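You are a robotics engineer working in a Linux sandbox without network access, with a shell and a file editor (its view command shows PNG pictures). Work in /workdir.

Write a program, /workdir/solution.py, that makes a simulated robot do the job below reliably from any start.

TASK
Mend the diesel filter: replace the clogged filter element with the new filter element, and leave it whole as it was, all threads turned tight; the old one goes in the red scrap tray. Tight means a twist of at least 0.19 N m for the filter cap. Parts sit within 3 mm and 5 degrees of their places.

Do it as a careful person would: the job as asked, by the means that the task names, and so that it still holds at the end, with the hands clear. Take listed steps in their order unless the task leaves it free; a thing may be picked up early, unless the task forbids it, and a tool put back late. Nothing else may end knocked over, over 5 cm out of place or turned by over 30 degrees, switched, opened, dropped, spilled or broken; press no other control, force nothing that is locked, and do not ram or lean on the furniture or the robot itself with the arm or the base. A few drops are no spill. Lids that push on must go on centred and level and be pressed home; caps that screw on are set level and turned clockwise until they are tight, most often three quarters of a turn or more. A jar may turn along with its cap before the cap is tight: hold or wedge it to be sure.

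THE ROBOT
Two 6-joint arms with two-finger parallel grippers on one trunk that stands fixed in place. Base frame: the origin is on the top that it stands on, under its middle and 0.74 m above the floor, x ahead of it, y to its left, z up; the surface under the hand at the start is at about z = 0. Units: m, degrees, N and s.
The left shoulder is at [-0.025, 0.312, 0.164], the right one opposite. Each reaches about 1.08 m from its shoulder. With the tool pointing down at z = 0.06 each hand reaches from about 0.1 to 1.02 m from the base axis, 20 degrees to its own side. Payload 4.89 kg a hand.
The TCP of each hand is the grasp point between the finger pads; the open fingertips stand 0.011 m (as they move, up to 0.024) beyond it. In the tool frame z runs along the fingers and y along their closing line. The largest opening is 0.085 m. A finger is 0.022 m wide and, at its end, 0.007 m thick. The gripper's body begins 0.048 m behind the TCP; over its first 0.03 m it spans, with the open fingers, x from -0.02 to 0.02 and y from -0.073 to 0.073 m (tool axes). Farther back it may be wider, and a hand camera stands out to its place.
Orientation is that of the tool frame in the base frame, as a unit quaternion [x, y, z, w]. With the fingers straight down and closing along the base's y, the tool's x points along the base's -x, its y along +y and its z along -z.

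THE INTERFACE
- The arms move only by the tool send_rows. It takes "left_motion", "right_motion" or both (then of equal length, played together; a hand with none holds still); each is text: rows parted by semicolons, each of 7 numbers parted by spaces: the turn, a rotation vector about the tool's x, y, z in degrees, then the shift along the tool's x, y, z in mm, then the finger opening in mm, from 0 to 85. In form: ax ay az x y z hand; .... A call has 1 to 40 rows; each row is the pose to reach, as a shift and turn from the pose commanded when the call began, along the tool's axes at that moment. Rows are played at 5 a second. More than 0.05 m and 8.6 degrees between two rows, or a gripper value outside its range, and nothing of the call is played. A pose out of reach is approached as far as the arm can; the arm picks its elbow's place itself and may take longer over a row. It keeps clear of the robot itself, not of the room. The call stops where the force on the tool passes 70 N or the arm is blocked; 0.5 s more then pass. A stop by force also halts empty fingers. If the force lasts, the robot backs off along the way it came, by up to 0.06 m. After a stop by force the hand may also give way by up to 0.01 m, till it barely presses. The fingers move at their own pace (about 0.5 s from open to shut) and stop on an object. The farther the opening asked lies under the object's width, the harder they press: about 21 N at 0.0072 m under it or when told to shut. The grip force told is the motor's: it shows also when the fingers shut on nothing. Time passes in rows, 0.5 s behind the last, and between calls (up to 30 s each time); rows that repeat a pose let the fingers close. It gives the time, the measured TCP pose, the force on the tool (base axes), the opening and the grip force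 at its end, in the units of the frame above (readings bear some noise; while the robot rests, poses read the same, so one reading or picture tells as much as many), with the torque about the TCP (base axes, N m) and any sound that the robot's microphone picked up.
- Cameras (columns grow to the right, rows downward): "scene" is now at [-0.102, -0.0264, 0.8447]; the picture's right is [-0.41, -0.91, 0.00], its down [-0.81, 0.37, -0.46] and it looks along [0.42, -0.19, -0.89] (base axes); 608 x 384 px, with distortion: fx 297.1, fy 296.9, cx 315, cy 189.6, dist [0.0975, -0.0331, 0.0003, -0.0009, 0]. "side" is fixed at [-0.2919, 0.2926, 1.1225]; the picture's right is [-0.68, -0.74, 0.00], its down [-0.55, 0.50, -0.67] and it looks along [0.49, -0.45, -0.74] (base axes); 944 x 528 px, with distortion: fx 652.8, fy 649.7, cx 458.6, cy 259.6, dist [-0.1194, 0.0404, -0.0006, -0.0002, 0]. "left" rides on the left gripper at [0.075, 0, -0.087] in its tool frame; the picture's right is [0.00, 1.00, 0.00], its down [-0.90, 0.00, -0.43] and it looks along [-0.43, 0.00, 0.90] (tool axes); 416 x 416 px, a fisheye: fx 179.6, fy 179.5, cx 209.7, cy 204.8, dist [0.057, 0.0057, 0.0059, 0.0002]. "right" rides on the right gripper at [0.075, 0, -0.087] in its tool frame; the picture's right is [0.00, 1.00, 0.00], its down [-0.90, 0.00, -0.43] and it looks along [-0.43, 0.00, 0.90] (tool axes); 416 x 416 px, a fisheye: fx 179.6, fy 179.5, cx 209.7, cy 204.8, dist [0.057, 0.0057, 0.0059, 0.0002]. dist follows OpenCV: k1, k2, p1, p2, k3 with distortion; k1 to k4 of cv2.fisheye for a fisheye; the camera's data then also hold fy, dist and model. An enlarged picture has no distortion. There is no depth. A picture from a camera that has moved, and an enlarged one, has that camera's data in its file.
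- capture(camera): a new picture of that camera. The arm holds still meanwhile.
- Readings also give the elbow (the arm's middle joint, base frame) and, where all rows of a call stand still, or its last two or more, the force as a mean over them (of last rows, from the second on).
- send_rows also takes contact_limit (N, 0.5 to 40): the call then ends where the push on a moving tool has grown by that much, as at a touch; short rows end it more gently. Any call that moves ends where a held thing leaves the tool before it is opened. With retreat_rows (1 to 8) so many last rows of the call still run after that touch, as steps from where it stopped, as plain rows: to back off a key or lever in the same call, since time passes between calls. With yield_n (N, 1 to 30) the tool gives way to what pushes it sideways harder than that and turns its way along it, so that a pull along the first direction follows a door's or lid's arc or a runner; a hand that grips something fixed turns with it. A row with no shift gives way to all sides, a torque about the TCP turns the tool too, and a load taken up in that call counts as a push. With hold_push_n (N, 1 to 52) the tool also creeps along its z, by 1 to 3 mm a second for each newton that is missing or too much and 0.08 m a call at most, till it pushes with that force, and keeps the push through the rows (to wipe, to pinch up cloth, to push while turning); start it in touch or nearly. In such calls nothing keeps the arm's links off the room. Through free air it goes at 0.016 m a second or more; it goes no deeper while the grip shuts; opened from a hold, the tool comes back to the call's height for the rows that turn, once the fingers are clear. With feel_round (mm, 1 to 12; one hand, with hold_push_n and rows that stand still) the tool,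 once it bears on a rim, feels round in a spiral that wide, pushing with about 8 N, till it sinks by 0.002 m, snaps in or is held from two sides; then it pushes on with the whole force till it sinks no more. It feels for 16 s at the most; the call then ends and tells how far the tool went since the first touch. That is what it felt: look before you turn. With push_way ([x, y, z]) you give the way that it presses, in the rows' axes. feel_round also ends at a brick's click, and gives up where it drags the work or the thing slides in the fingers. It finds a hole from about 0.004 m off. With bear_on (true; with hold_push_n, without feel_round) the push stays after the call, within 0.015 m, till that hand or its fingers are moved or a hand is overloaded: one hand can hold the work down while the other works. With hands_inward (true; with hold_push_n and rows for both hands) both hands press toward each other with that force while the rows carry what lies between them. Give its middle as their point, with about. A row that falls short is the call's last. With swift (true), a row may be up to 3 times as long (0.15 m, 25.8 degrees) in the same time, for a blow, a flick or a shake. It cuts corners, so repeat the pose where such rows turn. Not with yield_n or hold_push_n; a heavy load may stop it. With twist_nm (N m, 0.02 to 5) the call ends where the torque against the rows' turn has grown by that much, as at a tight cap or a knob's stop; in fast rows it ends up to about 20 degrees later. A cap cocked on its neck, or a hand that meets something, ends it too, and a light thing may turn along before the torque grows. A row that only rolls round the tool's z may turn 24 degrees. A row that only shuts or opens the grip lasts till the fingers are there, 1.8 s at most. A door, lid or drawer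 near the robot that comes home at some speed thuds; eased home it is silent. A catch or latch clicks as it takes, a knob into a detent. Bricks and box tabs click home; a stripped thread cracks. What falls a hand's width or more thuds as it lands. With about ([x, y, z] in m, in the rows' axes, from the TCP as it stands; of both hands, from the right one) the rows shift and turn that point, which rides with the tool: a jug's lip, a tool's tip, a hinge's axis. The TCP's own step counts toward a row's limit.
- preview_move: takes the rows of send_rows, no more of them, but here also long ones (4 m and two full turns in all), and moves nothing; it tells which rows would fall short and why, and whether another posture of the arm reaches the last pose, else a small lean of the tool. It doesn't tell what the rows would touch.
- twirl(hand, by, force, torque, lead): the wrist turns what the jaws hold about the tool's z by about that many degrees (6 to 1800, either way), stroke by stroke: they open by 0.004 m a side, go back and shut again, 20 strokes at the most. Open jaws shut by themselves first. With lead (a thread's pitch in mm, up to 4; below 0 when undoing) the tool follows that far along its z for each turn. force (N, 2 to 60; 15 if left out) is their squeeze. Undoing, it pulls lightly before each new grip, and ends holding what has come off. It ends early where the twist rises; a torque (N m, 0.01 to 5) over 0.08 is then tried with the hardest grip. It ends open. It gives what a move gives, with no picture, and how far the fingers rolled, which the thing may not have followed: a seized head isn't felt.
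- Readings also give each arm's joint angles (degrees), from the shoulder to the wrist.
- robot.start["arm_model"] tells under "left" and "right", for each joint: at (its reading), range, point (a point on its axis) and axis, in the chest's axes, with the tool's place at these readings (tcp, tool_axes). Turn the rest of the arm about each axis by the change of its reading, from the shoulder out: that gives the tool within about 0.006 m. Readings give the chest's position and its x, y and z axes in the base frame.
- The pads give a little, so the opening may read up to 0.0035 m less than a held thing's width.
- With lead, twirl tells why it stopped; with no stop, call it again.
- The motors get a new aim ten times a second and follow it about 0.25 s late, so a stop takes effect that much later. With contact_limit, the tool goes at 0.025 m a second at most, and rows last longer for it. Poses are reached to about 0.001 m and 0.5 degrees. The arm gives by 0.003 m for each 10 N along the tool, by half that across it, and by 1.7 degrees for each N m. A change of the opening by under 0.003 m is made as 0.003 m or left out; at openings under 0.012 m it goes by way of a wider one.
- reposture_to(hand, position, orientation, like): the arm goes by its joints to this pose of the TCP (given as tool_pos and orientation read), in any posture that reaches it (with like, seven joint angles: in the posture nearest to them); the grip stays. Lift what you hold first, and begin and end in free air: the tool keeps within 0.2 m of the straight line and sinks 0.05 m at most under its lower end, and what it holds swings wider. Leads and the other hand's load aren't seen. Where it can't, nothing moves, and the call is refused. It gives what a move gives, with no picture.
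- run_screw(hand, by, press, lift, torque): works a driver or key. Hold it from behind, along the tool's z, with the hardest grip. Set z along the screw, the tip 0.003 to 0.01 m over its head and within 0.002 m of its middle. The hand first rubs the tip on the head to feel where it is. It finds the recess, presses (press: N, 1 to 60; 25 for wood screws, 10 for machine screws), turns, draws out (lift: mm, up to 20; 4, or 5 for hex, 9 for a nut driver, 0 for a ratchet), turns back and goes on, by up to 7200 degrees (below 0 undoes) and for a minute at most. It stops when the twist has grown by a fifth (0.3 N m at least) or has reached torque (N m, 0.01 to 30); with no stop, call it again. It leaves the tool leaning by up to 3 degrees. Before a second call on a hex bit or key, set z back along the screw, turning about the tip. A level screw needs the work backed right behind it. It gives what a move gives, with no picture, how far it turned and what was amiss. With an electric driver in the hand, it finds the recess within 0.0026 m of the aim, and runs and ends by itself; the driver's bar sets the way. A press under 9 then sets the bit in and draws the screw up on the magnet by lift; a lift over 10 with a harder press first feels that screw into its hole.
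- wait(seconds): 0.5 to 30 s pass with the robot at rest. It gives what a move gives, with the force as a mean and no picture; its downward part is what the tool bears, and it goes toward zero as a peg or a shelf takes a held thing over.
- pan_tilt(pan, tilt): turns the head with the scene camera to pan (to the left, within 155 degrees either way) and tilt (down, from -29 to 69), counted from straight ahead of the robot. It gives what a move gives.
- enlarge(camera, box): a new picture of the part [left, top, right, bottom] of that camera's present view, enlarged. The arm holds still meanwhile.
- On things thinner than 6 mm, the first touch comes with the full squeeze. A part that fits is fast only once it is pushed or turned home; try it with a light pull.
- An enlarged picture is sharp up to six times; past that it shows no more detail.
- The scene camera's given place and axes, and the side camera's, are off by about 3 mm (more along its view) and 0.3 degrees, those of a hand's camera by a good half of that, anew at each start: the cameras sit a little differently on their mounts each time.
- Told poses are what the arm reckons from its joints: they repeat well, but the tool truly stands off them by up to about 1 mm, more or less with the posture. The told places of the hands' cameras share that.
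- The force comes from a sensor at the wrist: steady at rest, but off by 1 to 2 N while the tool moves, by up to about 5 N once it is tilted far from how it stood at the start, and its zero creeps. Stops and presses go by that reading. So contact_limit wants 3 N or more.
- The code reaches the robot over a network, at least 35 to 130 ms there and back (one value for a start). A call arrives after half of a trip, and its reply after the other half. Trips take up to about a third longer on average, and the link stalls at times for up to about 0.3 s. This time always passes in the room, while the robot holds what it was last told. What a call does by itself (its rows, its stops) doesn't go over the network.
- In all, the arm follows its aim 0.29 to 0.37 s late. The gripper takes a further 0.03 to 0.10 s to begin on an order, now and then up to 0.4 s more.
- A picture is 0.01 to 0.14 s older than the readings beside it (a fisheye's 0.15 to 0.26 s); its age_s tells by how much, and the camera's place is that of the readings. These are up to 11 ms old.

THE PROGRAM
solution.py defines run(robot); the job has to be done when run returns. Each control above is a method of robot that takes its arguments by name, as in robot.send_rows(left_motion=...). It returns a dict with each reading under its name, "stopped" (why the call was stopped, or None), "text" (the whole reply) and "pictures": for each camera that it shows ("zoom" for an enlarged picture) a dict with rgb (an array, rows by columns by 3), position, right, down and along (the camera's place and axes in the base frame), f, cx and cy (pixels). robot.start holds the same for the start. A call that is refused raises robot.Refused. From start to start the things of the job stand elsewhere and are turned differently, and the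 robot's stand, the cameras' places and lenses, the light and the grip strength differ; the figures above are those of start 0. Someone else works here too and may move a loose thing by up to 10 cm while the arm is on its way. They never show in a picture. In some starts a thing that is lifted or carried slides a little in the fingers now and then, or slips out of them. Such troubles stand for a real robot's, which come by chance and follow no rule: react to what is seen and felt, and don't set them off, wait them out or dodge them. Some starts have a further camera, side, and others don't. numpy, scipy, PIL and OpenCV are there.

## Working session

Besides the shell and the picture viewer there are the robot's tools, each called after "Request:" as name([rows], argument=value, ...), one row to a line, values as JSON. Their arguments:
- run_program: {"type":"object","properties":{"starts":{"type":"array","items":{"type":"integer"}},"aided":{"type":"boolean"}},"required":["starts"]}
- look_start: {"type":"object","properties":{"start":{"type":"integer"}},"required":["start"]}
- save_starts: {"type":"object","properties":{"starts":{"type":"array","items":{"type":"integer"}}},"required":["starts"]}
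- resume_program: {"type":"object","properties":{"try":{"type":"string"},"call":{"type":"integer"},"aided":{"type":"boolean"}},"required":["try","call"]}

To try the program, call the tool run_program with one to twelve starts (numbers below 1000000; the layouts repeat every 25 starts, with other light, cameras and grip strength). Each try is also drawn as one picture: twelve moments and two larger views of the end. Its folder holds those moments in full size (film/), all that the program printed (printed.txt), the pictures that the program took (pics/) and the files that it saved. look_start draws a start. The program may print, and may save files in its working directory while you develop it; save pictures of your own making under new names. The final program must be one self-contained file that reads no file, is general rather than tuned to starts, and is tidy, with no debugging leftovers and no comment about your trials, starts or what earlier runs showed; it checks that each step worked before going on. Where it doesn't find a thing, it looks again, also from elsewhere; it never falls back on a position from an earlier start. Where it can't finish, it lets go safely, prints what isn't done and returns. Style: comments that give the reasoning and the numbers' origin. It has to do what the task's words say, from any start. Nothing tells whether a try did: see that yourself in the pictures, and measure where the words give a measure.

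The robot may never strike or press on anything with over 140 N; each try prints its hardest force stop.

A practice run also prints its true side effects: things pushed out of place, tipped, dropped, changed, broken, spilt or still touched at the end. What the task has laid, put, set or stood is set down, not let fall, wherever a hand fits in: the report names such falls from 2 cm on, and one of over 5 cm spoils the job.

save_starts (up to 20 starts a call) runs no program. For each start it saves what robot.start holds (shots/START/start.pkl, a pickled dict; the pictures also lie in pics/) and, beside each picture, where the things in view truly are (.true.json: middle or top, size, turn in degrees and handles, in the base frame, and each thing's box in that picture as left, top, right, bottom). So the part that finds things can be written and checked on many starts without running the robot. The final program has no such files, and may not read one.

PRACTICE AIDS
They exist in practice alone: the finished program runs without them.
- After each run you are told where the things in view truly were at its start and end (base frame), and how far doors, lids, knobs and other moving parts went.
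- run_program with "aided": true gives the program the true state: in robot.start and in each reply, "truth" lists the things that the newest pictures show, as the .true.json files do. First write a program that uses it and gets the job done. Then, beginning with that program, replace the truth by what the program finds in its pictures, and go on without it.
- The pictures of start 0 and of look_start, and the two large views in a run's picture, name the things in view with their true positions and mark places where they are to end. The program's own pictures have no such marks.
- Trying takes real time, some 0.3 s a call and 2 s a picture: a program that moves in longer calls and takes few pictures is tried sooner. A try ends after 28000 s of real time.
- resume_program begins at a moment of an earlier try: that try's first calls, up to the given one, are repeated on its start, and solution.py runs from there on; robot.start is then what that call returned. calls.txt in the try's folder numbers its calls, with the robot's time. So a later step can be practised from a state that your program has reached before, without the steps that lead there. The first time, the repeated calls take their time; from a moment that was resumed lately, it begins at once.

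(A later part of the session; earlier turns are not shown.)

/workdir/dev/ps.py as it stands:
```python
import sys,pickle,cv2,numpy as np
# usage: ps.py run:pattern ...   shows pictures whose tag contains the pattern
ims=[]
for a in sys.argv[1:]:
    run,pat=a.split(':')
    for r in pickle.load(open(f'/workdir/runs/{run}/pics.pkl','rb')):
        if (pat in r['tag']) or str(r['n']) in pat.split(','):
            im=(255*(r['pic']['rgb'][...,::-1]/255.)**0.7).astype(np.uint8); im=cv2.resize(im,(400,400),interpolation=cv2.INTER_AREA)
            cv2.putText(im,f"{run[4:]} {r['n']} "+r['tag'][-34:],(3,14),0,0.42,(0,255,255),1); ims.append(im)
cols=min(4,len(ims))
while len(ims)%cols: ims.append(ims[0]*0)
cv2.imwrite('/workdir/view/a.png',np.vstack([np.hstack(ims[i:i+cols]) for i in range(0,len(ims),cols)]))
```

Request:
run_program(starts=[0,2,3,4,5,6,7,8,9,10,11,12], aided=true)

```text
start 0: the program ran to its end; ended at 462 s after 185 calls; force stops 0; side effects: none; picture: runs/023_start0/film.png
truly, at the start (base frame, m): new filter element middle [0.268, -0.026, 0.043], turned 129.0 degrees; filter cap middle [0.21, -0.18, 0.111], turned -90.0 degrees; red scrap tray top [0.311, -0.354, 0.004], turned -108.0 degrees; sealed diesel additive bottle middle [0.6, -0.68, 0.11], turned -70.0 degrees; leaflet middle [0.534, -0.264, 0.133], turned -83.0 degrees; silicone can middle [0.78, -0.55, 0.108], turned 69.0 degrees; scrap tray middle [0.311, -0.354, 0.013], turned -108.0 degrees
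truly, at the end (base frame, m): new filter element middle [0.21, -0.18, 0.073], turned 22.0 degrees; filter cap middle [0.325, 0.066, 0.032], turned -176.0 degrees; clogged filter element middle [0.311, -0.354, 0.047], turned -89.0 degrees; red scrap tray top [0.311, -0.354, 0.004], turned -108.0 degrees; leaflet middle [0.534, -0.264, 0.133], turned -83.0 degrees; brake cleaner can middle [0.59, 0.37, 0.108], turned -112.0 degrees
INJECTED in take_off_cap/set_aside/put/carry_over/travel
Trying again: the filter cap is not in the fingers.
Trying again: the arm did not arrive (it fell short).
Stopped: the filter cap could not be set down. Not done: screwing the cap tight; taking the hand away.

start 2: the program ran to its end; ended at 421 s after 202 calls; force stops 0; side effects: none; picture: runs/023_start2/film.png
truly, at the start (base frame, m): new filter element middle [0.227, -0.024, 0.043], turned -21.0 degrees; filter cap middle [0.31, -0.18, 0.111], turned -90.0 degrees; red scrap tray top [0.301, -0.402, 0.004], turned -58.0 degrees; leaflet middle [0.588, -0.252, 0.133], turned -71.0 degrees; scrap tray middle [0.301, -0.402, 0.013], turned -58.0 degrees; sealed diesel additive bottle middle [0.7, -0.68, 0.11], turned -70.0 degrees
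truly, at the end (base frame, m): new filter element middle [0.31, -0.179, 0.073], turned -24.0 degrees; filter cap middle [0.31, -0.18, 0.111], turned -131.0 degrees; clogged filter element middle [0.3, -0.398, 0.047], turned -97.0 degrees; red scrap tray top [0.301, -0.402, 0.004], turned -58.0 degrees
INJECTED in take_off_cap/set_aside/put/carry_over/travel
Trying again: the filter cap is not in the fingers.
Trying again: the clogged element is not in the fingers.
The cap is home, tightened with 0.57 N m.
The filter is mended.

start 3: the program ran to its end; ended at 466 s after 217 calls; force stops 0; side effects: none; picture: runs/023_start3/film.png
truly, at the start (base frame, m): new filter element middle [0.248, -0.046, 0.043], turned -21.0 degrees; filter cap middle [0.31, -0.18, 0.111], turned -90.0 degrees; red scrap tray top [0.392, -0.386, 0.004], turned -111.0 degrees; leaflet middle [0.604, -0.23, 0.133], turned -88.0 degrees; sealed diesel additive bottle middle [0.7, -0.68, 0.11], turned -70.0 degrees; scrap tray middle [0.392, -0.386, 0.013], turned -111.0 degrees
truly, at the end (base frame, m): new filter element middle [0.31, -0.181, 0.073], turned -24.0 degrees; filter cap middle [0.31, -0.18, 0.111], turned -85.0 degrees; clogged filter element middle [0.393, -0.389, 0.047], turned -94.0 degrees; red scrap tray top [0.392, -0.386, 0.004], turned -111.0 degrees
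INJECTED in screw_on_cap/fit/put/carry_over/travel
Trying again: the filter cap is not in the fingers.
The cap is home, tightened with 0.52 N m.
The filter is mended.

start 4: the program ran to its end; ended at 333 s after 173 calls; force stops 0; side effects: none; picture: runs/023_start4/film.png
truly, at the start (base frame, m): new filter element middle [0.237, 0.093, 0.043], turned -14.0 degrees; filter cap middle [0.31, -0.18, 0.111], turned -90.0 degrees; red scrap tray top [0.336, -0.394, 0.004], turned -56.0 degrees; scrap tray middle [0.336, -0.394, 0.013], turned -56.0 degrees; leaflet middle [0.556, -0.277, 0.133], turned -86.0 degrees; sealed diesel additive bottle middle [0.7, -0.68, 0.11], turned -70.0 degrees
truly, at the end (base frame, m): new filter element middle [0.31, -0.181, 0.073], turned -10.0 degrees; filter cap middle [0.31, -0.18, 0.111], turned 31.0 degrees; clogged filter element middle [0.336, -0.396, 0.047], turned -97.0 degrees; red scrap tray top [0.336, -0.394, 0.004], turned -56.0 degrees
INJECTED in take_off_cap/lift/rise
Trying again: the filter cap is not in the fingers.
The cap is home, tightened with 0.57 N m.
The filter is mended.

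start 5: the program ran to its end; ended at 283 s after 114 calls; force stops 0; side effects: none; picture: runs/023_start5/film.png
truly, at the start (base frame, m): new filter element middle [0.089, -0.033, 0.043], turned -173.0 degrees; filter cap middle [0.31, -0.08, 0.111], turned -90.0 degrees; red scrap tray top [0.209, -0.284, 0.004], turned -82.0 degrees; leaflet middle [0.598, -0.06, 0.133], turned -100.0 degrees; sealed diesel additive bottle middle [0.7, -0.58, 0.11], turned -70.0 degrees; scrap tray middle [0.209, -0.284, 0.013], turned -82.0 degrees
truly, at the end (base frame, m): new filter element middle [0.31, -0.08, 0.073], turned -174.0 degrees; filter cap middle [0.29, 0.466, 0.034], turned 45.0 degrees; clogged filter element middle [0.207, -0.291, 0.047], turned -109.0 degrees; red scrap tray top [0.209, -0.284, 0.004], turned -82.0 degrees; leaflet middle [0.598, -0.06, 0.133], turned -100.0 degrees
INJECTED in screw_on_cap/fit/put/carry_over/travel
Trying again: the filter cap is not in the fingers.
Stopped: the hand cannot get to [ 0.69 -0.55  0.12]. Not done: screwing the cap tight; taking the hand away.

start 6: the program ran to its end; ended at 421 s after 195 calls; force stops 0; side effects: none; picture: runs/023_start6/film.png
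truly, at the start (base frame, m): new filter element middle [0.159, -0.069, 0.043], turned -126.0 degrees; filter cap middle [0.26, -0.13, 0.111], turned -90.0 degrees; red scrap tray top [0.331, -0.33, 0.004], turned -78.0 degrees; sealed diesel additive bottle middle [0.65, -0.63, 0.11], turned -70.0 degrees; leaflet middle [0.565, -0.252, 0.133], turned -80.0 degrees; scrap tray middle [0.331, -0.33, 0.013], turned -78.0 degrees
truly, at the end (base frame, m): new filter element middle [0.259, -0.131, 0.073], turned -130.0 degrees; filter cap middle [0.26, -0.13, 0.111], turned -2.0 degrees; clogged filter element middle [0.33, -0.335, 0.047], turned -93.0 degrees; red scrap tray top [0.331, -0.33, 0.004], turned -78.0 degrees
INJECTED in take_off_cap/set_aside/put/travel
Trying again: the filter cap is not in the fingers.
The cap is home, tightened with 0.64 N m.
The filter is mended.

start 7: the program ran to its end; ended at 364 s after 178 calls; force stops 0; side effects: none; picture: runs/023_start7/film.png
truly, at the start (base frame, m): new filter element middle [0.222, -0.002, 0.043], turned 50.0 degrees; filter cap middle [0.21, -0.18, 0.111], turned -90.0 degrees; red scrap tray top [0.305, -0.368, 0.004], turned -69.0 degrees; scrap tray middle [0.305, -0.368, 0.013], turned -69.0 degrees; leaflet middle [0.529, -0.262, 0.133], turned -84.0 degrees; leaflet middle [0.841, -0.03, 0.133], turned 90.0 degrees; sealed diesel additive bottle middle [0.6, -0.68, 0.11], turned -70.0 degrees
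truly, at the end (base frame, m): new filter element middle [0.209, -0.181, 0.073], turned 48.0 degrees; filter cap middle [0.21, -0.18, 0.111], turned 154.0 degrees; clogged filter element middle [0.305, -0.372, 0.047], turned -90.0 degrees; red scrap tray top [0.305, -0.368, 0.004], turned -69.0 degrees
INJECTED in take_off_cap/set_aside/put/travel
Trying again: the filter cap is not in the fingers.
The cap is home, tightened with 0.53 N m.
The filter is mended.

start 8: the program ran to its end; ended at 360 s after 171 calls; force stops 0; side effects: none; picture: runs/023_start8/film.png
truly, at the start (base frame, m): new filter element middle [0.237, -0.046, 0.043], turned 90.0 degrees; filter cap middle [0.31, -0.18, 0.111], turned -90.0 degrees; red scrap tray top [0.359, -0.363, 0.004], turned -103.0 degrees; leaflet middle [0.605, -0.224, 0.133], turned -83.0 degrees; sealed diesel additive bottle middle [0.7, -0.68, 0.11], turned -70.0 degrees; scrap tray middle [0.359, -0.363, 0.013], turned -103.0 degrees; silicone can middle [0.88, -0.55, 0.108], turned 69.0 degrees
truly, at the end (base frame, m): new filter element middle [0.31, -0.18, 0.073], turned 88.0 degrees; filter cap middle [0.31, -0.18, 0.111], turned -81.0 degrees; clogged filter element middle [0.358, -0.366, 0.047], turned -94.0 degrees; red scrap tray top [0.359, -0.363, 0.004], turned -103.0 degrees
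INJECTED in take_off_cap/set_aside/put/carry_over/travel
Trying again: the filter cap is not in the fingers.
The cap is home, tightened with 0.53 N m.
The filter is mended.

start 9: the program ran to its end; ended at 544 s after 222 calls; force stops 0; side effects: none; picture: runs/023_start9/film.png
truly, at the start (base frame, m): new filter element middle [0.243, -0.046, 0.043], turned 33.0 degrees; filter cap middle [0.31, -0.18, 0.111], turned -90.0 degrees; red scrap tray top [0.225, -0.421, 0.004], turned -86.0 degrees; scrap tray middle [0.225, -0.421, 0.013], turned -86.0 degrees; leaflet middle [0.608, -0.273, 0.133], turned -89.0 degrees; sealed diesel additive bottle middle [0.7, -0.68, 0.11], turned -70.0 degrees
truly, at the end (base frame, m): new filter element middle [0.309, -0.18, 0.073], turned 36.0 degrees; filter cap middle [0.631, 0.068, 0.032], turned 22.0 degrees; clogged filter element middle [0.239, -0.417, 0.047], turned -124.0 degrees; red scrap tray top [0.225, -0.421, 0.004], turned -86.0 degrees; brake cleaner can middle [0.69, 0.37, 0.108], turned -112.0 degrees; leaflet middle [0.941, -0.03, 0.133], turned 90.0 degrees; leaflet middle [0.608, -0.273, 0.133], turned -89.0 degrees
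Trying again: the arm did not arrive (it fell short).
INJECTED in screw_on_cap/fit/put/carry_over/travel
Trying again: the filter cap is not in the fingers.
Trying again: the fingers touched something on their way round the filter cap.
Trying again: the fingers touched something on their way round the filter cap.
Trying again: the fingers touched something on their way round the filter cap.
Trying again: the fingers touched something on their way round the filter cap.
Trying again: the fingers touched something on their way round the filter cap.
Trying again: the fingers touched something on their way round the filter cap.
Trying again: the fingers touched something on their way round the filter cap.
Trying again: the fingers touched something on their way round the filter cap.
Trying again: the fingers touched something on their way round the filter cap.
Trying again: the fingers touched something on their way round the filter cap.
Trying again: the fingers touched something on their way round the filter cap.
Stopped: too many tries. Not done: screwing the cap tight; taking the hand away.

start 10: the program ran to its end; ended at 348 s after 174 calls; force stops 0; side effects: none; picture: runs/023_start10/film.png
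truly, at the start (base frame, m): new filter element middle [0.381, 0.193, 0.043], turned 125.0 degrees; filter cap middle [0.31, -0.08, 0.111], turned -90.0 degrees; red scrap tray top [0.347, -0.271, 0.004], turned -124.0 degrees; leaflet middle [0.624, -0.068, 0.133], turned -97.0 degrees; scrap tray middle [0.347, -0.271, 0.013], turned -124.0 degrees; brake cleaner can middle [0.69, 0.47, 0.108], turned -112.0 degrees
truly, at the end (base frame, m): new filter element middle [0.309, -0.08, 0.073], turned 121.0 degrees; filter cap middle [0.31, -0.08, 0.111], turned -31.0 degrees; clogged filter element middle [0.349, -0.274, 0.047], turned -98.0 degrees; red scrap tray top [0.347, -0.271, 0.004], turned -124.0 degrees; leaflet middle [0.624, -0.068, 0.133], turned -97.0 degrees
INJECTED in take_off_cap/lift/rise
Trying again: the filter cap is not in the fingers.
The cap is home, tightened with 0.62 N m.
The filter is mended.

start 11: the program ran to its end; ended at 370 s after 186 calls; force stops 0; side effects: none; picture: runs/023_start11/film.png
truly, at the start (base frame, m): new filter element middle [0.421, -0.157, 0.043], turned -161.0 degrees; filter cap middle [0.31, -0.18, 0.111], turned -90.0 degrees; red scrap tray top [0.314, -0.381, 0.004], turned -73.0 degrees; scrap tray middle [0.314, -0.381, 0.013], turned -73.0 degrees; leaflet middle [0.602, -0.243, 0.133], turned -98.0 degrees; sealed diesel additive bottle middle [0.7, -0.68, 0.11], turned -70.0 degrees
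truly, at the end (base frame, m): new filter element middle [0.31, -0.179, 0.073], turned -156.0 degrees; filter cap middle [0.31, -0.18, 0.111], turned -53.0 degrees; clogged filter element middle [0.314, -0.386, 0.047], turned -98.0 degrees; red scrap tray top [0.314, -0.381, 0.004], turned -73.0 degrees
INJECTED in take_off_cap/lift/rise
Trying again: the filter cap is not in the fingers.
Trying again: the cap does not turn (stopped in row 5 (left hand): the torque grew by the amount asked; the commanded pose is now the measured one).
Trying again: the cap does not turn (stopped in row 6 (left hand): the torque grew by the amount asked; the commanded pose is now the measured one).
The cap is home, tightened with 0.53 N m.
The filter is mended.

start 12: the program ran to its end; ended at 477 s after 210 calls; force stops 0; side effects: none; picture: runs/023_start12/film.png
truly, at the start (base frame, m): new filter element middle [0.193, -0.1, 0.043], turned 65.0 degrees; filter cap middle [0.31, -0.08, 0.111], turned -90.0 degrees; red scrap tray top [0.187, -0.244, 0.004], turned -93.0 degrees; sealed diesel additive bottle middle [0.7, -0.58, 0.11], turned -70.0 degrees; leaflet middle [0.635, -0.13, 0.133], turned -89.0 degrees; scrap tray middle [0.187, -0.244, 0.013], turned -93.0 degrees; silicone can middle [0.88, -0.45, 0.108], turned 69.0 degrees
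truly, at the end (base frame, m): new filter element middle [0.31, -0.081, 0.073], turned 66.0 degrees; filter cap middle [0.31, -0.08, 0.111], turned 138.0 degrees; clogged filter element middle [0.187, -0.251, 0.047], turned -109.0 degrees; red scrap tray top [0.187, -0.244, 0.004], turned -93.0 degrees; leaflet middle [0.635, -0.13, 0.133], turned -89.0 degrees
INJECTED in screw_on_cap/fit/put/carry_over/travel
Trying again: the filter cap is not in the fingers.
The cap is home, tightened with 0.62 N m.
The filter is mended.
```

```bash
cd /workdir && grep -n "screw_on_cap" runs/023_start0/log.txt | cut -c1-210 | sed 's/screw_on_cap\///' | head -120
```

```text
186:131 locate/hover/travel/go t 313.9 [0.4637, 0.0297, 0.1191] yaw -100 lean 0.1 j7 -69.9 F [0.3, -0.1, -0.2] M 0.01 w 0.0847  
187:      SEARCH locate/find/best_of/<genexpr> | filter cap 0.76 [0.455  0.0203 0.0335] tilt 0.0 err [-8.   5.3  1.5] true tilt 126 0.3s
188:      SEARCH locate/find/best_of/<genexpr> | filter cap 0.83 [0.459  0.0316 0.0325] tilt 100.0 err [-4.  16.6  0.5] true tilt 126 0.8s
189:      SEARCH locate/find/best_of/<genexpr> | filter cap 0.82 [0.4493 0.0219 0.033 ] tilt 123.0 err [-13.7   6.9   1. ] true tilt 126 0.8s
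190:      SEARCH locate/find/best_of/<genexpr> | filter cap 0.79 [0.4598 0.03   0.0335] tilt 180.0 err [-3.2 15.   1.5] true tilt 126 0.3s
191:133 locate/hover/travel/go t 317.4 [0.4593, 0.0318, 0.1172] yaw -100 lean 0.1 j7 -69.9 F [0.3, 0.6, -0.8] M 0.01 w 0.0847  
192:      SEARCH locate/find/best_of/<genexpr> | filter cap 0.75 [0.4566 0.0187 0.0335] tilt 0.0 err [-6.4  3.7  1.5] true tilt 126 0.4s
193:      SEARCH locate/find/best_of/<genexpr> | filter cap 0.82 [0.4582 0.0324 0.0325] tilt 100.0 err [-4.8 17.4  0.5] true tilt 126 0.9s
194:      SEARCH locate/find/best_of/<genexpr> | filter cap 0.81 [0.4485 0.0219 0.033 ] tilt 123.0 err [-14.5   6.9   1. ] true tilt 126 0.8s
195:      SEARCH locate/find/best_of/<genexpr> | filter cap 0.79 [0.4598 0.03   0.0335] tilt 180.0 err [-3.2 15.   1.5] true tilt 126 0.3s
196:135 locate/hover/travel/go t 322.8 [0.459, 0.0316, 0.1168] yaw -30 lean 0.3 j7 -0.1 F [0.0, 0.3, -0.8] M -0.01 w 0.0847  
197:      SEARCH locate/find/best_of/<genexpr> | filter cap 0.75 [0.4606 0.0195 0.0335] tilt 0.0 err [-2.4  4.5  1.5] true tilt 126 0.5s
198:      SEARCH locate/find/best_of/<genexpr> | filter cap 0.78 [0.4574 0.0324 0.0325] tilt 100.0 err [-5.6 17.4  0.5] true tilt 126 1.3s
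199:      SEARCH locate/find/best_of/<genexpr> | filter cap 0.76 [0.4614 0.03   0.033 ] tilt 123.0 err [-1.6 15.   1. ] true tilt 126 1.0s
200:      SEARCH locate/find/best_of/<genexpr> | filter cap 0.76 [0.4566 0.0292 0.0335] tilt 180.0 err [-6.4 14.2  1.5] true tilt 126 0.3s
201:137 fit/reach_for/travel/go t 328.9 [0.4583, 0.0423, 0.1] yaw -96 lean -30.1 j7 -78.8 F [0.0, -0.3, -0.6] M 0.0 w 0.0847  
202:138 fit/reach_for/feel/go t 333.1 [0.4585, 0.0417, 0.0364] yaw -96 lean -29.9 j7 -78.7 F [0.0, -0.2, -0.5] M 0.01 w 0.0847  
203:139 fit/reach_for/grip/grip t 334.6 [0.4585, 0.0418, 0.0368] yaw -96 lean -29.9 j7 -78.7 F [0.2, -0.2, 1.0] M 0.01 w 0.072  
204:140 fit/lift/rise/go t 337.5 [0.4582, 0.0423, 0.1792] yaw -96 lean -29.9 j7 -78.7 F [0.3, 0.1, -2.0] M -0.04 w 0.0716  
205:      EDGE fit/lift/check_hold/measure/best_of/<genexpr> | filter cap 0.57 [0.4579 0.036  0.1846] tilt 84.6 err [-4.1 22.  10.6] true tilt 126 2.5s
206:      EDGE fit/lift/check_hold/measure/best_of/<genexpr> | filter cap 0.61 [0.457  0.0328 0.1822] tilt 74.2 err [-5.  18.8  8.2] true tilt 126 1.9s
207:142 fit/set_aside/put/carry_over/travel/go t 345.4 [0.3796, 0.0855, 0.1625] yaw -99 lean 60.2 j7 -29.9 F [-0.6, 1.2, -0.4] M -0.04 w 0.0712  
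208:      EDGE fit/set_aside/put/check_hold/measure/best_of/<genexpr> | filter cap 0.58 [0.3748 0.0837 0.1467] tilt 7.5 err [-13.2  -6.3  12.7] true tilt 134 1.5s
209:      EDGE fit/set_aside/put/check_hold/measure/best_of/<genexpr> | filter cap 0.59 [0.3755 0.0846 0.1475] tilt 8.1 err [-12.5  -5.4  13.5] true tilt 134 1.2s
210:144 fit/set_aside/put/travel/go t 349.4 [0.3796, 0.086, 0.1477] yaw -99 lean 59.8 j7 -30.8 F [-0.8, 1.7, 0.5] M -0.07 w 0.0712  
211:145 fit/set_aside/put/feel/go t 352.9 [0.3799, 0.0862, 0.0938] yaw -99 lean 59.8 j7 -30.8 F [-1.0, 1.3, -0.4] M -0.06 w 0.0712  
212:146 fit/set_aside/put/feel/go t 355.4 [0.3794, 0.0853, 0.0639] yaw -99 lean 60.1 j7 -30.0 F [-0.9, 1.1, 0.4] M -0.08 w 0.0712 stopped in row 10 (left hand): the force on the tool changed by as 
213:      EDGE fit/set_aside/put/check_hold/measure/best_of/<genexpr> | filter cap 0.61 [0.3742 0.0875 0.0421] tilt 7.0 err [-13.8  -2.5   7.1] true tilt 133 1.6s
214:      EDGE fit/set_aside/put/check_hold/measure/best_of/<genexpr> | filter cap 0.59 [0.379  0.0809 0.056 ] tilt 6.0 err [-9.  -9.1 21. ] true tilt 133 1.4s
215:148 fit/set_aside/put/lift/rise/go t 361.4 [0.3793, 0.0856, 0.1911] yaw -99 lean 60.2 j7 -30.3 F [-0.3, 1.2, -0.7] M 0.0 w 0.0709  
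216:      EDGE fit/set_aside/put/lift/check_hold/measure/best_of/<genexpr> | filter cap 0.60 [0.374  0.0869 0.1706] tilt 7.3 err [-13.   -3.1   8.6] true tilt 133 1.7s
217:      EDGE fit/set_aside/put/lift/check_hold/measure/best_of/<genexpr> | filter cap 0.62 [0.38   0.08   0.1867] tilt 25.8 err [ -7.  -10.   24.7] true tilt 133 1.4s
218:150 fit/set_aside/survey/travel/go t 369.7 [0.4197, 0.15, 0.3599] yaw 45 lean -0.0 j7 64.6 F [-0.4, 0.3, -1.5] M -0.02 w 0.0709  
219:152 fit/set_aside/survey/travel/go t 372.1 [0.3606, 0.0503, 0.3801] yaw 0 lean -0.1 j7 34.6 F [0.1, 0.8, -0.9] M 0.02 w 0.0709  
220:      SEARCH fit/set_aside/survey/find/best_of/<genexpr> | scrap tray 0.82 [ 0.3105 -0.3516  0.0125] tilt 0.0 err [-0.5  2.4 -0.5] true tilt 0 2.8s
221:154 fit/set_aside/put/carry_over/travel/go t 377.8 [0.3841, 0.0897, 0.1627] yaw 1 lean 60.2 j7 10.4 F [-0.8, -2.6, -0.8] M -0.27 w 0.0709  
222:      EDGE fit/set_aside/put/check_hold/measure/best_of/<genexpr> | filter cap 0.56 [0.3861 0.0854 0.1478] tilt 4.4 err [  8.1 -11.6  13.8] true tilt 133 1.6s
223:      EDGE fit/set_aside/put/check_hold/measure/best_of/<genexpr> | filter cap 0.66 [0.391  0.0928 0.1551] tilt 15.9 err [13.  -4.2 21.1] true tilt 133 1.9s
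224:156 fit/set_aside/put/travel/go t 382.7 [0.3719, 0.0964, 0.145] yaw 1 lean 49.8 j7 13.6 F [-1.0, -2.4, -1.1] M -0.22 w 0.0709  
225:157 fit/set_aside/put/feel/go t 386.2 [0.371, 0.0968, 0.0908] yaw 1 lean 49.9 j7 13.6 F [-0.8, -2.6, -1.5] M -0.25 w 0.0709  
226:158 fit/set_aside/put/feel/go t 388.5 [0.3719, 0.097, 0.0653] yaw 1 lean 49.5 j7 14.1 F [-0.5, -2.0, 0.0] M -0.21 w 0.0709 stopped in row 9 (left hand): the force on the tool changed by as much
227:      EDGE fit/set_aside/put/check_hold/measure/best_of/<genexpr> | filter cap 0.64 [0.3801 0.0922 0.0551] tilt 12.4 err [  9.1 -11.8  19.1] true tilt 141 2.0s
228:      EDGE fit/set_aside/put/check_hold/measure/best_of/<genexpr> | filter cap 0.58 [0.3748 0.0923 0.0416] tilt 21.1 err [  3.8 -11.7   5.6] true tilt 141 1.6s
229:160 fit/set_aside/put/lift/rise/go t 394.9 [0.3725, 0.0971, 0.1887] yaw 1 lean 49.9 j7 13.6 F [-0.9, -2.4, -1.6] M -0.25 w 0.0709  
230:      EDGE fit/set_aside/put/lift/check_hold/measure/best_of/<genexpr> | filter cap 0.60 [0.3796 0.0923 0.1773] tilt 11.7 err [  7.6 -11.7  18.3] true tilt 141 1.6s
231:      EDGE fit/set_aside/put/lift/check_hold/measure/best_of/<genexpr> | filter cap 0.60 [0.3785 0.0943 0.1757] tilt 19.6 err [ 6.5 -9.7 16.7] true tilt 141 1.4s
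```

```bash
cd /workdir && grep -B6 -A2 "fell short" runs/023_start9/log.txt | cut -c1-220; grep -A45 "INJECTED" runs/023_start9/log.txt | cut -c1-200 | sed 's/screw_on_cap\///'
```

```text
56 scrap_old_element/lift/rise/go t 129.0 [0.3096, -0.1813, 0.2234] yaw 94 lean 0.1 j7 149.5 F [0.7, 0.0, -0.5] M -0.01 w 0.0498  
      EDGE scrap_old_element/lift/check_hold/measure/best_of/<genexpr> | clogged element 0.88 [ 0.3096 -0.1803  0.1836] tilt 0.8 err [-0.4 -0.3 -0.4] true tilt 0 0.7s
      EDGE scrap_old_element/lift/check_hold/measure/best_of/<genexpr> | clogged element 0.88 [ 0.3096 -0.1803  0.1836] tilt 0.8 err [-0.4 -0.3 -0.4] true tilt 0 0.7s
58 scrap_old_element/carry_over/travel/go t 133.2 [0.2361, -0.4196, 0.1818] yaw 61 lean 0.8 j7 129.7 F [0.4, 0.3, -1.1] M 0.0 w 0.0498  
      SEARCH scrap_old_element/find_tray/find/best_of/<genexpr> | scrap tray 0.62 [ 0.2262 -0.4255  0.0125] tilt 0.0 err [ 1.2 -4.5 -0.5] true tilt 0 0.8s
60 scrap_old_element/put/carry_over/travel/go t 135.4 [0.2365, -0.4235, 0.1499] yaw 61 lean 0.7 j7 129.8 F [0.3, 0.2, -1.1] M 0.02 w 0.0498  
PRINT Trying again: the arm did not arrive (it fell short).
61 let_go/set_aside/put/carry_over/travel/go t 140.2 [0.5879, 0.0905, 0.1973] yaw 61 lean 0.6 j7 79.9 F [0.6, -0.2, -1.2] M 0.0 w 0.0498  
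      EDGE let_go/set_aside/put/check_hold/measure/best_of/<genexpr> | clogged element 0.84 [0.5881 0.0904 0.1582] tilt 0.5 err [ 0.1 -0.6  0.2] true tilt 1 0.9s
PRINT INJECTED in fit/put/carry_over/travel
122 fit/put/carry_over/travel/go t 266.4 [0.3385, -0.1202, 0.1808] yaw -145 lean -0.7 j7 -95.1 F [0.2, 0.0, 0.1] M 0.0 w 0.0471  
PRINT Trying again: the filter cap is not in the fingers.
123 let_go/release/grip t 268.2 [0.3385, -0.1202, 0.1808] yaw -145 lean -0.7 j7 -95.1 F [0.3, -0.3, -0.1] M 0.0 w 0.0851  
124 let_go/rise/go t 269.5 [0.3385, -0.1204, 0.2002] yaw -145 lean -0.8 j7 -95.1 F [-0.1, 0.5, -0.7] M -0.01 w 0.0851  
125 locate/hover/travel/go t 271.1 [0.3381, -0.12, 0.117] yaw -130 lean 0.5 j7 -79.9 F [0.6, 0.0, 0.0] M -0.01 w 0.0851  
      SEARCH locate/find/best_of/<genexpr> | filter cap 0.16 [ 0.3061 -0.2991  0.0335] tilt 0.0 err [-324.9 -367.1    1.5] true tilt 126 0.5s
      SEARCH locate/find/best_of/<genexpr> | filter cap 0.17 [ 0.2932 -0.3024  0.0325] tilt 100.0 err [-337.8 -370.4    0.5] true tilt 126 1.3s
      SEARCH locate/find/best_of/<genexpr> | filter cap 0.16 [ 0.3159 -0.283   0.033 ] tilt 123.0 err [-315.1 -351.     1. ] true tilt 126 1.3s
      SEARCH locate/find/best_of/<genexpr> | filter cap 0.16 [ 0.3215 -0.27    0.0335] tilt 180.0 err [-309.5 -338.     1.5] true tilt 126 0.4s
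127 locate/survey/travel/go t 278.0 [0.3827, 0.0267, 0.248] yaw -35 lean 0.0 j7 0.1 F [0.4, 0.1, -0.1] M 0.0 w 0.0851  
128 locate/survey/travel/go t 281.2 [0.4209, 0.1496, 0.3604] yaw 45 lean -0.3 j7 64.5 F [0.5, 0.1, -0.1] M -0.01 w 0.0851  
130 locate/survey/travel/go t 283.4 [0.3596, 0.05, 0.3803] yaw 0 lean 0.1 j7 34.7 F [0.5, 0.4, 0.1] M -0.02 w 0.0851  
      SEARCH locate/survey/find/best_of/<genexpr> | filter cap 0.82 [0.6385 0.0567 0.0335] tilt 0.0 err [  7.5 -11.3   1.5] true tilt 126 1.2s
      SEARCH locate/survey/find/best_of/<genexpr> | filter cap 0.82 [0.641  0.0567 0.0325] tilt 100.0 err [ 10.  -11.3   0.5] true tilt 126 5.0s
      SEARCH locate/survey/find/best_of/<genexpr> | filter cap 0.86 [0.6321 0.0656 0.033 ] tilt 123.0 err [ 1.1 -2.4  1. ] true tilt 126 4.8s
      SEARCH locate/survey/find/best_of/<genexpr> | filter cap 0.82 [0.6224 0.0583 0.0335] tilt 180.0 err [-8.6 -9.7  1.5] true tilt 126 1.1s
132 locate/hover/travel/go t 298.7 [0.6321, 0.0655, 0.1172] yaw -0 lean 0.1 j7 20.0 F [-0.5, -0.1, -0.1] M 0.0 w 0.0851  
      SEARCH locate/find/best_of/<genexpr> | filter cap 0.78 [0.6321 0.0551 0.0335] tilt 0.0 err [  1.1 -12.9   1.5] true tilt 126 0.4s
      SEARCH locate/find/best_of/<genexpr> | filter cap 0.78 [0.6313 0.0624 0.0325] tilt 100.0 err [ 0.3 -5.6  0.5] true tilt 126 0.9s
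      SEARCH locate/find/best_of/<genexpr> | filter cap 0.83 [0.6321 0.0656 0.033 ] tilt 123.0 err [ 1.1 -2.4  1. ] true tilt 126 0.8s
      SEARCH locate/find/best_of/<genexpr> | filter cap 0.79 [0.6216 0.0583 0.0335] tilt 180.0 err [-9.4 -9.7  1.5] true tilt 126 0.3s
134 locate/hover/travel/go t 303.9 [0.6319, 0.0654, 0.1168] yaw 60 lean 0.1 j7 80.0 F [0.3, -0.2, 0.0] M -0.01 w 0.0851  
      SEARCH locate/find/best_of/<genexpr> | filter cap 0.79 [0.6305 0.0599 0.0335] tilt 0.0 err [-0.5 -8.1  1.5] true tilt 126 0.6s
      SEARCH locate/find/best_of/<genexpr> | filter cap 0.82 [0.6321 0.0624 0.0325] tilt 100.0 err [ 1.1 -5.6  0.5] true tilt 126 1.4s
      SEARCH locate/find/best_of/<genexpr> | filter cap 0.86 [0.6313 0.0664 0.033 ] tilt 123.0 err [ 0.3 -1.6  1. ] true tilt 126 1.5s
      SEARCH locate/find/best_of/<genexpr> | filter cap 0.77 [0.624  0.0551 0.0335] tilt 180.0 err [ -7.  -12.9   1.5] true tilt 126 0.5s
136 fit/reach_for/travel/go t 311.6 [0.6346, 0.0707, 0.1083] yaw -32 lean -23.3 j7 -12.6 F [0.5, 0.0, 0.1] M -0.01 w 0.0851  
137 fit/reach_for/travel/go t 314.9 [0.6353, 0.0753, 0.0997] yaw -115 lean -45.1 j7 -117.7 F [1.2, 1.6, 0.1] M -0.05 w 0.0851  
138 fit/reach_for/feel/go t 317.9 [0.6399, 0.0753, 0.0706] yaw -115 lean -44.6 j7 -117.7 F [1.1, 1.6, 0.4] M -0.06 w 0.0851 stopped in row 13 (left hand): the arm was blocked (forearm on 
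PRINT Trying again: the fingers touched something on their way round the filter cap.
139 let_go/release/grip t 319.2 [0.6399, 0.0753, 0.0706] yaw -115 lean -44.6 j7 -117.7 F [0.7, 1.8, 0.2] M -0.02 w 0.0851  
140 let_go/rise/go t 321.9 [0.6403, 0.0756, 0.1981] yaw -115 lean -44.8 j7 -117.5 F [1.2, 1.4, -0.4] M -0.07 w 0.0851  
141 locate/hover/travel/go t 324.3 [0.6311, 0.0665, 0.1174] yaw -120 lean 0.1 j7 -99.7 F [0.2, 0.4, 0.0] M -0.01 w 0.0851  
      SEARCH locate/find/best_of/<genexpr> | filter cap 0.77 [0.6305 0.0616 0.0335] tilt 0.0 err [-0.5 -6.4  1.5] true tilt 126 0.3s
      SEARCH locate/find/best_of/<genexpr> | filter cap 0.80 [0.6345 0.0737 0.0325] tilt 100.0 err [3.5 5.7 0.5] true tilt 126 0.8s
      SEARCH locate/find/best_of/<genexpr> | filter cap 0.85 [0.6321 0.0688 0.033 ] tilt 123.0 err [1.1 0.8 1. ] true tilt 126 0.8s
      SEARCH locate/find/best_of/<genexpr> | filter cap 0.69 [0.6329 0.0713 0.0335] tilt 180.0 err [1.9 3.3 1.5] true tilt 126 0.3s
143 locate/hover/travel/go t 329.6 [0.631, 0.0667, 0.1165] yaw -51 lean 0.0 j7 -30.5 F [0.1, 0.2, 0.2] M -0.02 w 0.0851  
      SEARCH locate/find/best_of/<genexpr> | filter cap 0.77 [0.6313 0.0616 0.0335] tilt 0.0 err [ 0.3 -6.4  1.5] true tilt 126 0.4s
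      SEARCH locate/find/best_of/<genexpr> | filter cap 0.79 [0.6345 0.0567 0.0325] tilt 100.0 err [  3.5 -11.3   0.5] true tilt 126 1.2s
      SEARCH locate/find/best_of/<genexpr> | filter cap 0.85 [0.6313 0.068  0.033 ] tilt 123.0 err [0.3 0.  1. ] true tilt 126 1.4s
      SEARCH locate/find/best_of/<genexpr> | filter cap 0.70 [0.6313 0.0705 0.0335] tilt 180.0 err [0.3 2.5 1.5] true tilt 126 0.4s
145 fit/reach_for/travel/go t 336.2 [0.6361, 0.0768, 0.1003] yaw -114 lean -44.7 j7 -116.1 F [1.0, 2.0, -0.2] M -0.03 w 0.0851  
146 fit/reach_for/feel/go t 340.1 [0.6345, 0.0755, 0.0777] yaw -114 lean -44.5 j7 -116.4 F [1.0, 1.6, -0.1] M -0.05 w 0.0851 stopped in row 13 (left hand): the arm was blocked (forearm on
PRINT Trying again: the fingers touched something on their way round the filter cap.
```

```bash
cd /workdir && grep "arm was blocked" runs/023_start9/log.txt | head -2; python3 dev/ps.py 023_start0:134,136,141,143 023_start9:133,135,142,144; grep -A30 INJECTED runs/023_start11/log.txt | cut -c1-220; grep -A28 INJECTED runs/023_start5/log.txt | cut -c1-200
```

```text
138 screw_on_cap/fit/reach_for/feel/go t 317.9 [0.6399, 0.0753, 0.0706] yaw -115 lean -44.6 j7 -117.7 F [1.1, 1.6, 0.4] M -0.06 w 0.0851 stopped in row 13 (left hand): the arm was blocked (forearm on something outside); the commanded pose is now t 
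146 screw_on_cap/fit/reach_for/feel/go t 340.1 [0.6345, 0.0755, 0.0777] yaw -114 lean -44.5 j7 -116.4 F [1.0, 1.6, -0.1] M -0.05 w 0.0851 stopped in row 13 (left hand): the arm was blocked (forearm on something outside); the commanded pose is now t 
PRINT INJECTED in take_off_cap/lift/rise
39 take_off_cap/lift/rise/go t 100.8 [0.3099, -0.1795, 0.1729] yaw 95 lean 0.2 j7 150.3 F [0.0, -0.3, 0.1] M 0.0 w 0.0473  
PRINT Trying again: the filter cap is not in the fingers.
40 let_go/release/grip t 102.4 [0.3099, -0.1795, 0.1729] yaw 95 lean 0.2 j7 150.3 F [0.2, -0.4, 0.4] M 0.0 w 0.0851  
41 let_go/rise/go t 103.8 [0.3101, -0.1797, 0.2002] yaw 95 lean -0.1 j7 150.3 F [0.2, -0.1, -1.2] M 0.0 w 0.0851  
42 take_off_cap/locate/hover/travel/go t 105.0 [0.31, -0.1796, 0.2023] yaw 94 lean 0.2 j7 149.9 F [0.8, -0.2, -1.2] M 0.0 w 0.0851  
      EDGE take_off_cap/locate/measure/best_of/<genexpr> | filter cap 0.79 [ 0.3102 -0.1799  0.1189] tilt 0.0 err [0.2 0.1 0.9] true tilt 0 0.7s
44 take_off_cap/unscrew/regrip_cap/travel/go t 107.0 [0.3098, -0.1799, 0.1731] yaw 94 lean 0.1 j7 149.9 F [0.0, -0.5, 1.0] M 0.01 w 0.0851  
45 take_off_cap/unscrew/regrip_cap/screw t 110.8 [0.3097, -0.1799, 0.1727] yaw 154 lean 0.0 j7 -150.3 F [-0.7, -0.8, -0.5] M 0.02 w 0.0851  
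46 take_off_cap/unscrew/regrip_cap/feel/go t 114.4 [0.3103, -0.1801, 0.1236] yaw 155 lean 0.0 j7 -149.7 F [0.0, -0.2, -0.2] M 0.02 w 0.0851  
47 take_off_cap/unscrew/regrip_cap/grip/grip t 116.2 [0.3103, -0.18, 0.1244] yaw 155 lean 0.0 j7 -149.7 F [-0.2, -1.2, 1.8] M 0.0 w 0.0613  
48 take_off_cap/unscrew/screw t 118.0 [0.3089, -0.1806, 0.124] yaw -152 lean 0.1 j7 -96.8 F [-1.3, -1.1, 0.5] M 0.03 w 0.0619 stopped in row 5 (left hand): the torque grew by the amount asked; the commanded pose is now t
PRINT Trying again: the cap does not turn (stopped in row 5 (left hand): the torque grew by the amount asked; the commanded pose is now the measured one).
49 let_go/release/grip t 119.6 [0.3091, -0.1804, 0.1239] yaw -153 lean 0.1 j7 -97.0 F [-0.1, 0.3, 0.2] M 0.01 w 0.0848  
50 let_go/rise/go t 121.8 [0.3094, -0.1804, 0.2003] yaw -153 lean 0.1 j7 -97.0 F [-0.3, -0.7, -0.5] M 0.0 w 0.0848  
51 take_off_cap/locate/hover/travel/go t 123.0 [0.3097, -0.1795, 0.202] yaw -155 lean -0.1 j7 -100.0 F [0.4, -0.3, -0.9] M -0.01 w 0.0848  
      EDGE take_off_cap/locate/measure/best_of/<genexpr> | filter cap 0.84 [ 0.3105 -0.1799  0.1185] tilt 0.0 err [0.5 0.1 0.5] true tilt 0 0.6s
53 take_off_cap/unscrew/regrip_cap/travel/go t 124.9 [0.3106, -0.1803, 0.1726] yaw -155 lean 0.1 j7 -99.9 F [0.3, -0.3, 0.6] M 0.01 w 0.0848  
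54 take_off_cap/unscrew/regrip_cap/screw t 126.3 [0.3105, -0.1803, 0.1725] yaw 154 lean 0.1 j7 -150.3 F [0.6, -0.1, 0.5] M 0.0 w 0.0848  
55 take_off_cap/unscrew/regrip_cap/feel/go t 129.9 [0.3098, -0.18, 0.1232] yaw 154 lean 0.1 j7 -150.1 F [0.6, 0.1, -0.1] M 0.01 w 0.0848  
56 take_off_cap/unscrew/regrip_cap/grip/grip t 131.4 [0.3099, -0.18, 0.1237] yaw 154 lean 0.2 j7 -150.1 F [0.8, 0.1, 1.7] M 0.02 w 0.0616  
57 take_off_cap/unscrew/screw t 133.5 [0.31, -0.1802, 0.124] yaw -129 lean -0.0 j7 -73.8 F [2.2, 1.0, 0.6] M 0.02 w 0.0616 stopped in row 6 (left hand): the torque grew by the amount asked; the commanded pose is now the 
PRINT Trying again: the cap does not turn (stopped in row 6 (left hand): the torque grew by the amount asked; the commanded pose is now the measured one).
58 let_go/release/grip t 135.1 [0.3093, -0.1812, 0.1237] yaw -132 lean -0.0 j7 -76.1 F [0.7, -0.8, -0.6] M 0.01 w 0.0851  
59 let_go/rise/go t 137.3 [0.3089, -0.1809, 0.2] yaw -132 lean -0.0 j7 -76.1 F [-0.6, -0.7, -0.1] M 0.01 w 0.0851  
60 take_off_cap/locate/hover/travel/go t 138.5 [0.3097, -0.1799, 0.202] yaw -135 lean -0.1 j7 -79.8 F [0.6, -0.5, -0.7] M 0.01 w 0.0851  
      EDGE take_off_cap/locate/measure/best_of/<genexpr> | filter cap 0.82 [ 0.3103 -0.1798  0.1183] tilt 0.0 err [0.3 0.2 0.3] true tilt 0 0.7s
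62 take_off_cap/unscrew/regrip_cap/travel/go t 140.5 [0.3111, -0.1801, 0.173] yaw -135 lean -0.0 j7 -79.8 F [-0.1, -0.1, 0.6] M 0.01 w 0.0851  
63 take_off_cap/unscrew/regrip_cap/screw t 142.0 [0.3111, -0.1801, 0.173] yaw 154 lean 0.0 j7 -150.5 F [-0.5, 0.4, 0.4] M 0.02 w 0.0851  
64 take_off_cap/unscrew/regrip_cap/feel/go t 145.6 [0.3102, -0.1793, 0.1226] yaw 155 lean 0.0 j7 -149.8 F [0.8, -0.6, 0.3] M 0.01 w 0.0851  
65 take_off_cap/unscrew/regrip_cap/grip/grip t 147.6 [0.3098, -0.1798, 0.1232] yaw 155 lean 0.0 j7 -149.8 F [0.5, 0.8, 3.4] M 0.02 w 0.0619  
PRINT INJECTED in screw_on_cap/fit/put/carry_over/travel
96 screw_on_cap/fit/put/carry_over/travel/go t 225.4 [0.3156, -0.0474, 0.1823] yaw -170 lean -0.3 j7 -123.5 F [-0.2, -0.3, -0.1] M -0.01 w 0.0473  ['heard: thud']
PRINT Trying again: the filter cap is not in the fingers.
97 let_go/release/grip t 227.0 [0.3156, -0.0474, 0.1823] yaw -170 lean -0.3 j7 -123.5 F [-0.3, -0.3, -0.1] M 0.01 w 0.0851  
98 let_go/rise/go t 228.4 [0.3159, -0.0474, 0.1991] yaw -170 lean -0.3 j7 -123.5 F [-0.3, 0.0, 0.0] M -0.01 w 0.0851  
99 screw_on_cap/locate/hover/travel/go t 229.6 [0.3102, -0.0802, 0.202] yaw -170 lean -0.0 j7 -120.1 F [-0.1, 0.3, 0.5] M 0.02 w 0.0851  
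      EDGE screw_on_cap/locate/measure/best_of/<genexpr> | filter cap 0.93 [ 0.2919 -0.0838  0.058 ] tilt 0.0 err [   1.9 -549.8   24. ] true tilt 0 0.6s
      SEARCH screw_on_cap/locate/find/best_of/<genexpr> | filter cap 0.28 [ 0.1824 -0.2247  0.0335] tilt 0.0 err [-107.6 -690.7   -0.5] true tilt 0 0.5s
      SEARCH screw_on_cap/locate/find/best_of/<genexpr> | filter cap 0.31 [ 0.2034 -0.2175  0.0325] tilt 100.0 err [ -86.6 -683.5   -1.5] true tilt 0 1.4s
      SEARCH screw_on_cap/locate/find/best_of/<genexpr> | filter cap 0.30 [ 0.2034 -0.2102  0.033 ] tilt 123.0 err [ -86.6 -676.2   -1. ] true tilt 0 1.3s
      SEARCH screw_on_cap/locate/find/best_of/<genexpr> | filter cap 0.30 [ 0.2042 -0.2142  0.0335] tilt 180.0 err [ -85.8 -680.2   -0.5] true tilt 0 0.6s
102 screw_on_cap/locate/survey/travel/go t 237.4 [0.4199, -0.1502, 0.3597] yaw -90 lean -0.1 j7 -43.9 F [0.1, -0.2, 0.2] M 0.0 w 0.0851  
104 screw_on_cap/locate/survey/travel/go t 240.2 [0.1994, 0.0, 0.3317] yaw -150 lean -0.3 j7 -95.9 F [1.1, -0.6, 0.7] M 0.01 w 0.0851  
      SEARCH screw_on_cap/locate/survey/find/best_of/<genexpr> | filter cap 0.61 [ 0.1347 -0.3663  0.0335] tilt 0.0 err [-155.3 -832.3   -0.5] true tilt 0 1.1s
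      SEARCH screw_on_cap/locate/survey/find/best_of/<genexpr> | filter cap 0.62 [ 0.1315 -0.3752  0.0325] tilt 100.0 err [-158.5 -841.2   -1.5] true tilt 0 5.2s
      SEARCH screw_on_cap/locate/survey/find/best_of/<genexpr> | filter cap 0.63 [ 0.1363 -0.3501  0.033 ] tilt 123.0 err [-153.7 -816.1   -1. ] true tilt 0 4.8s
      SEARCH screw_on_cap/locate/survey/find/best_of/<genexpr> | filter cap 0.59 [ 0.1331 -0.3549  0.0335] tilt 180.0 err [-156.9 -820.9   -0.5] true tilt 0 1.1s
106 screw_on_cap/locate/hover/travel/go t 256.0 [0.1356, -0.3492, 0.1142] yaw -134 lean -29.8 j7 -65.8 F [-0.5, 0.2, 0.5] M 0.06 w 0.0851  
      SEARCH screw_on_cap/locate/find/best_of/<genexpr> | filter cap 0.30 [ 0.1452 -0.3735  0.0335] tilt 0.0 err [-144.8 -839.5   -0.5] true tilt 0 0.3s
      SEARCH screw_on_cap/locate/find/best_of/<genexpr> | filter cap 0.27 [ 0.1703 -0.3355  0.0365] tilt 100.0 err [-119.7 -801.5    2.5] true tilt 0 0.9s
      SEARCH screw_on_cap/locate/find/best_of/<genexpr> | filter cap 0.28 [ 0.1695 -0.3404  0.037 ] tilt 123.0 err [-120.5 -806.4    3. ] true tilt 0 1.1s
      SEARCH screw_on_cap/locate/find/best_of/<genexpr> | filter cap 0.29 [ 0.1436 -0.3614  0.0335] tilt 180.0 err [-146.4 -827.4   -0.5] true tilt 0 0.4s
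108 screw_on_cap/locate/survey/travel/go t 262.2 [0.2831, -0.0889, 0.2426] yaw -41 lean -15.0 j7 12.2 F [0.0, -0.3, 0.3] M -0.01 w 0.0851  
109 screw_on_cap/locate/survey/travel/go t 265.6 [0.4209, 0.1493, 0.3612] yaw 45 lean -0.3 j7 64.8 F [-0.2, -0.5, 0.7] M 0.02 w 0.0851  
111 screw_on_cap/locate/survey/travel/go t 268.1 [0.3587, 0.0496, 0.3799] yaw -0 lean 0.0 j7 34.6 F [0.0, -0.3, 0.5] M 0.02 w 0.0851  
      SEARCH screw_on_cap/locate/survey/find/best_of/<genexpr> | filter cap 0.49 [ 0.1428 -0.3784  0.0335] tilt 0.0 err [-147.2 -844.4   -0.5] true tilt 0 1.0s
      SEARCH screw_on_cap/locate/survey/find/best_of/<genexpr> | filter cap 0.73 [ 0.6855 -0.5466  0.0325] tilt 100.0 err [  395.5 -1012.6    -1.5] true tilt 0 4.6s
      SEARCH screw_on_cap/locate/survey/find/best_of/<genexpr> | filter cap 0.70 [ 0.6838 -0.5442  0.033 ] tilt 123.0 err [  393.8 -1010.2    -1. ] true tilt 0 5.6s
      SEARCH screw_on_cap/locate/survey/find/best_of/<genexpr> | filter cap 0.69 [ 0.6855 -0.5418  0.0335] tilt 180.0 err [  395.5 -1007.8    -0.5] true tilt 0 1.2s
```

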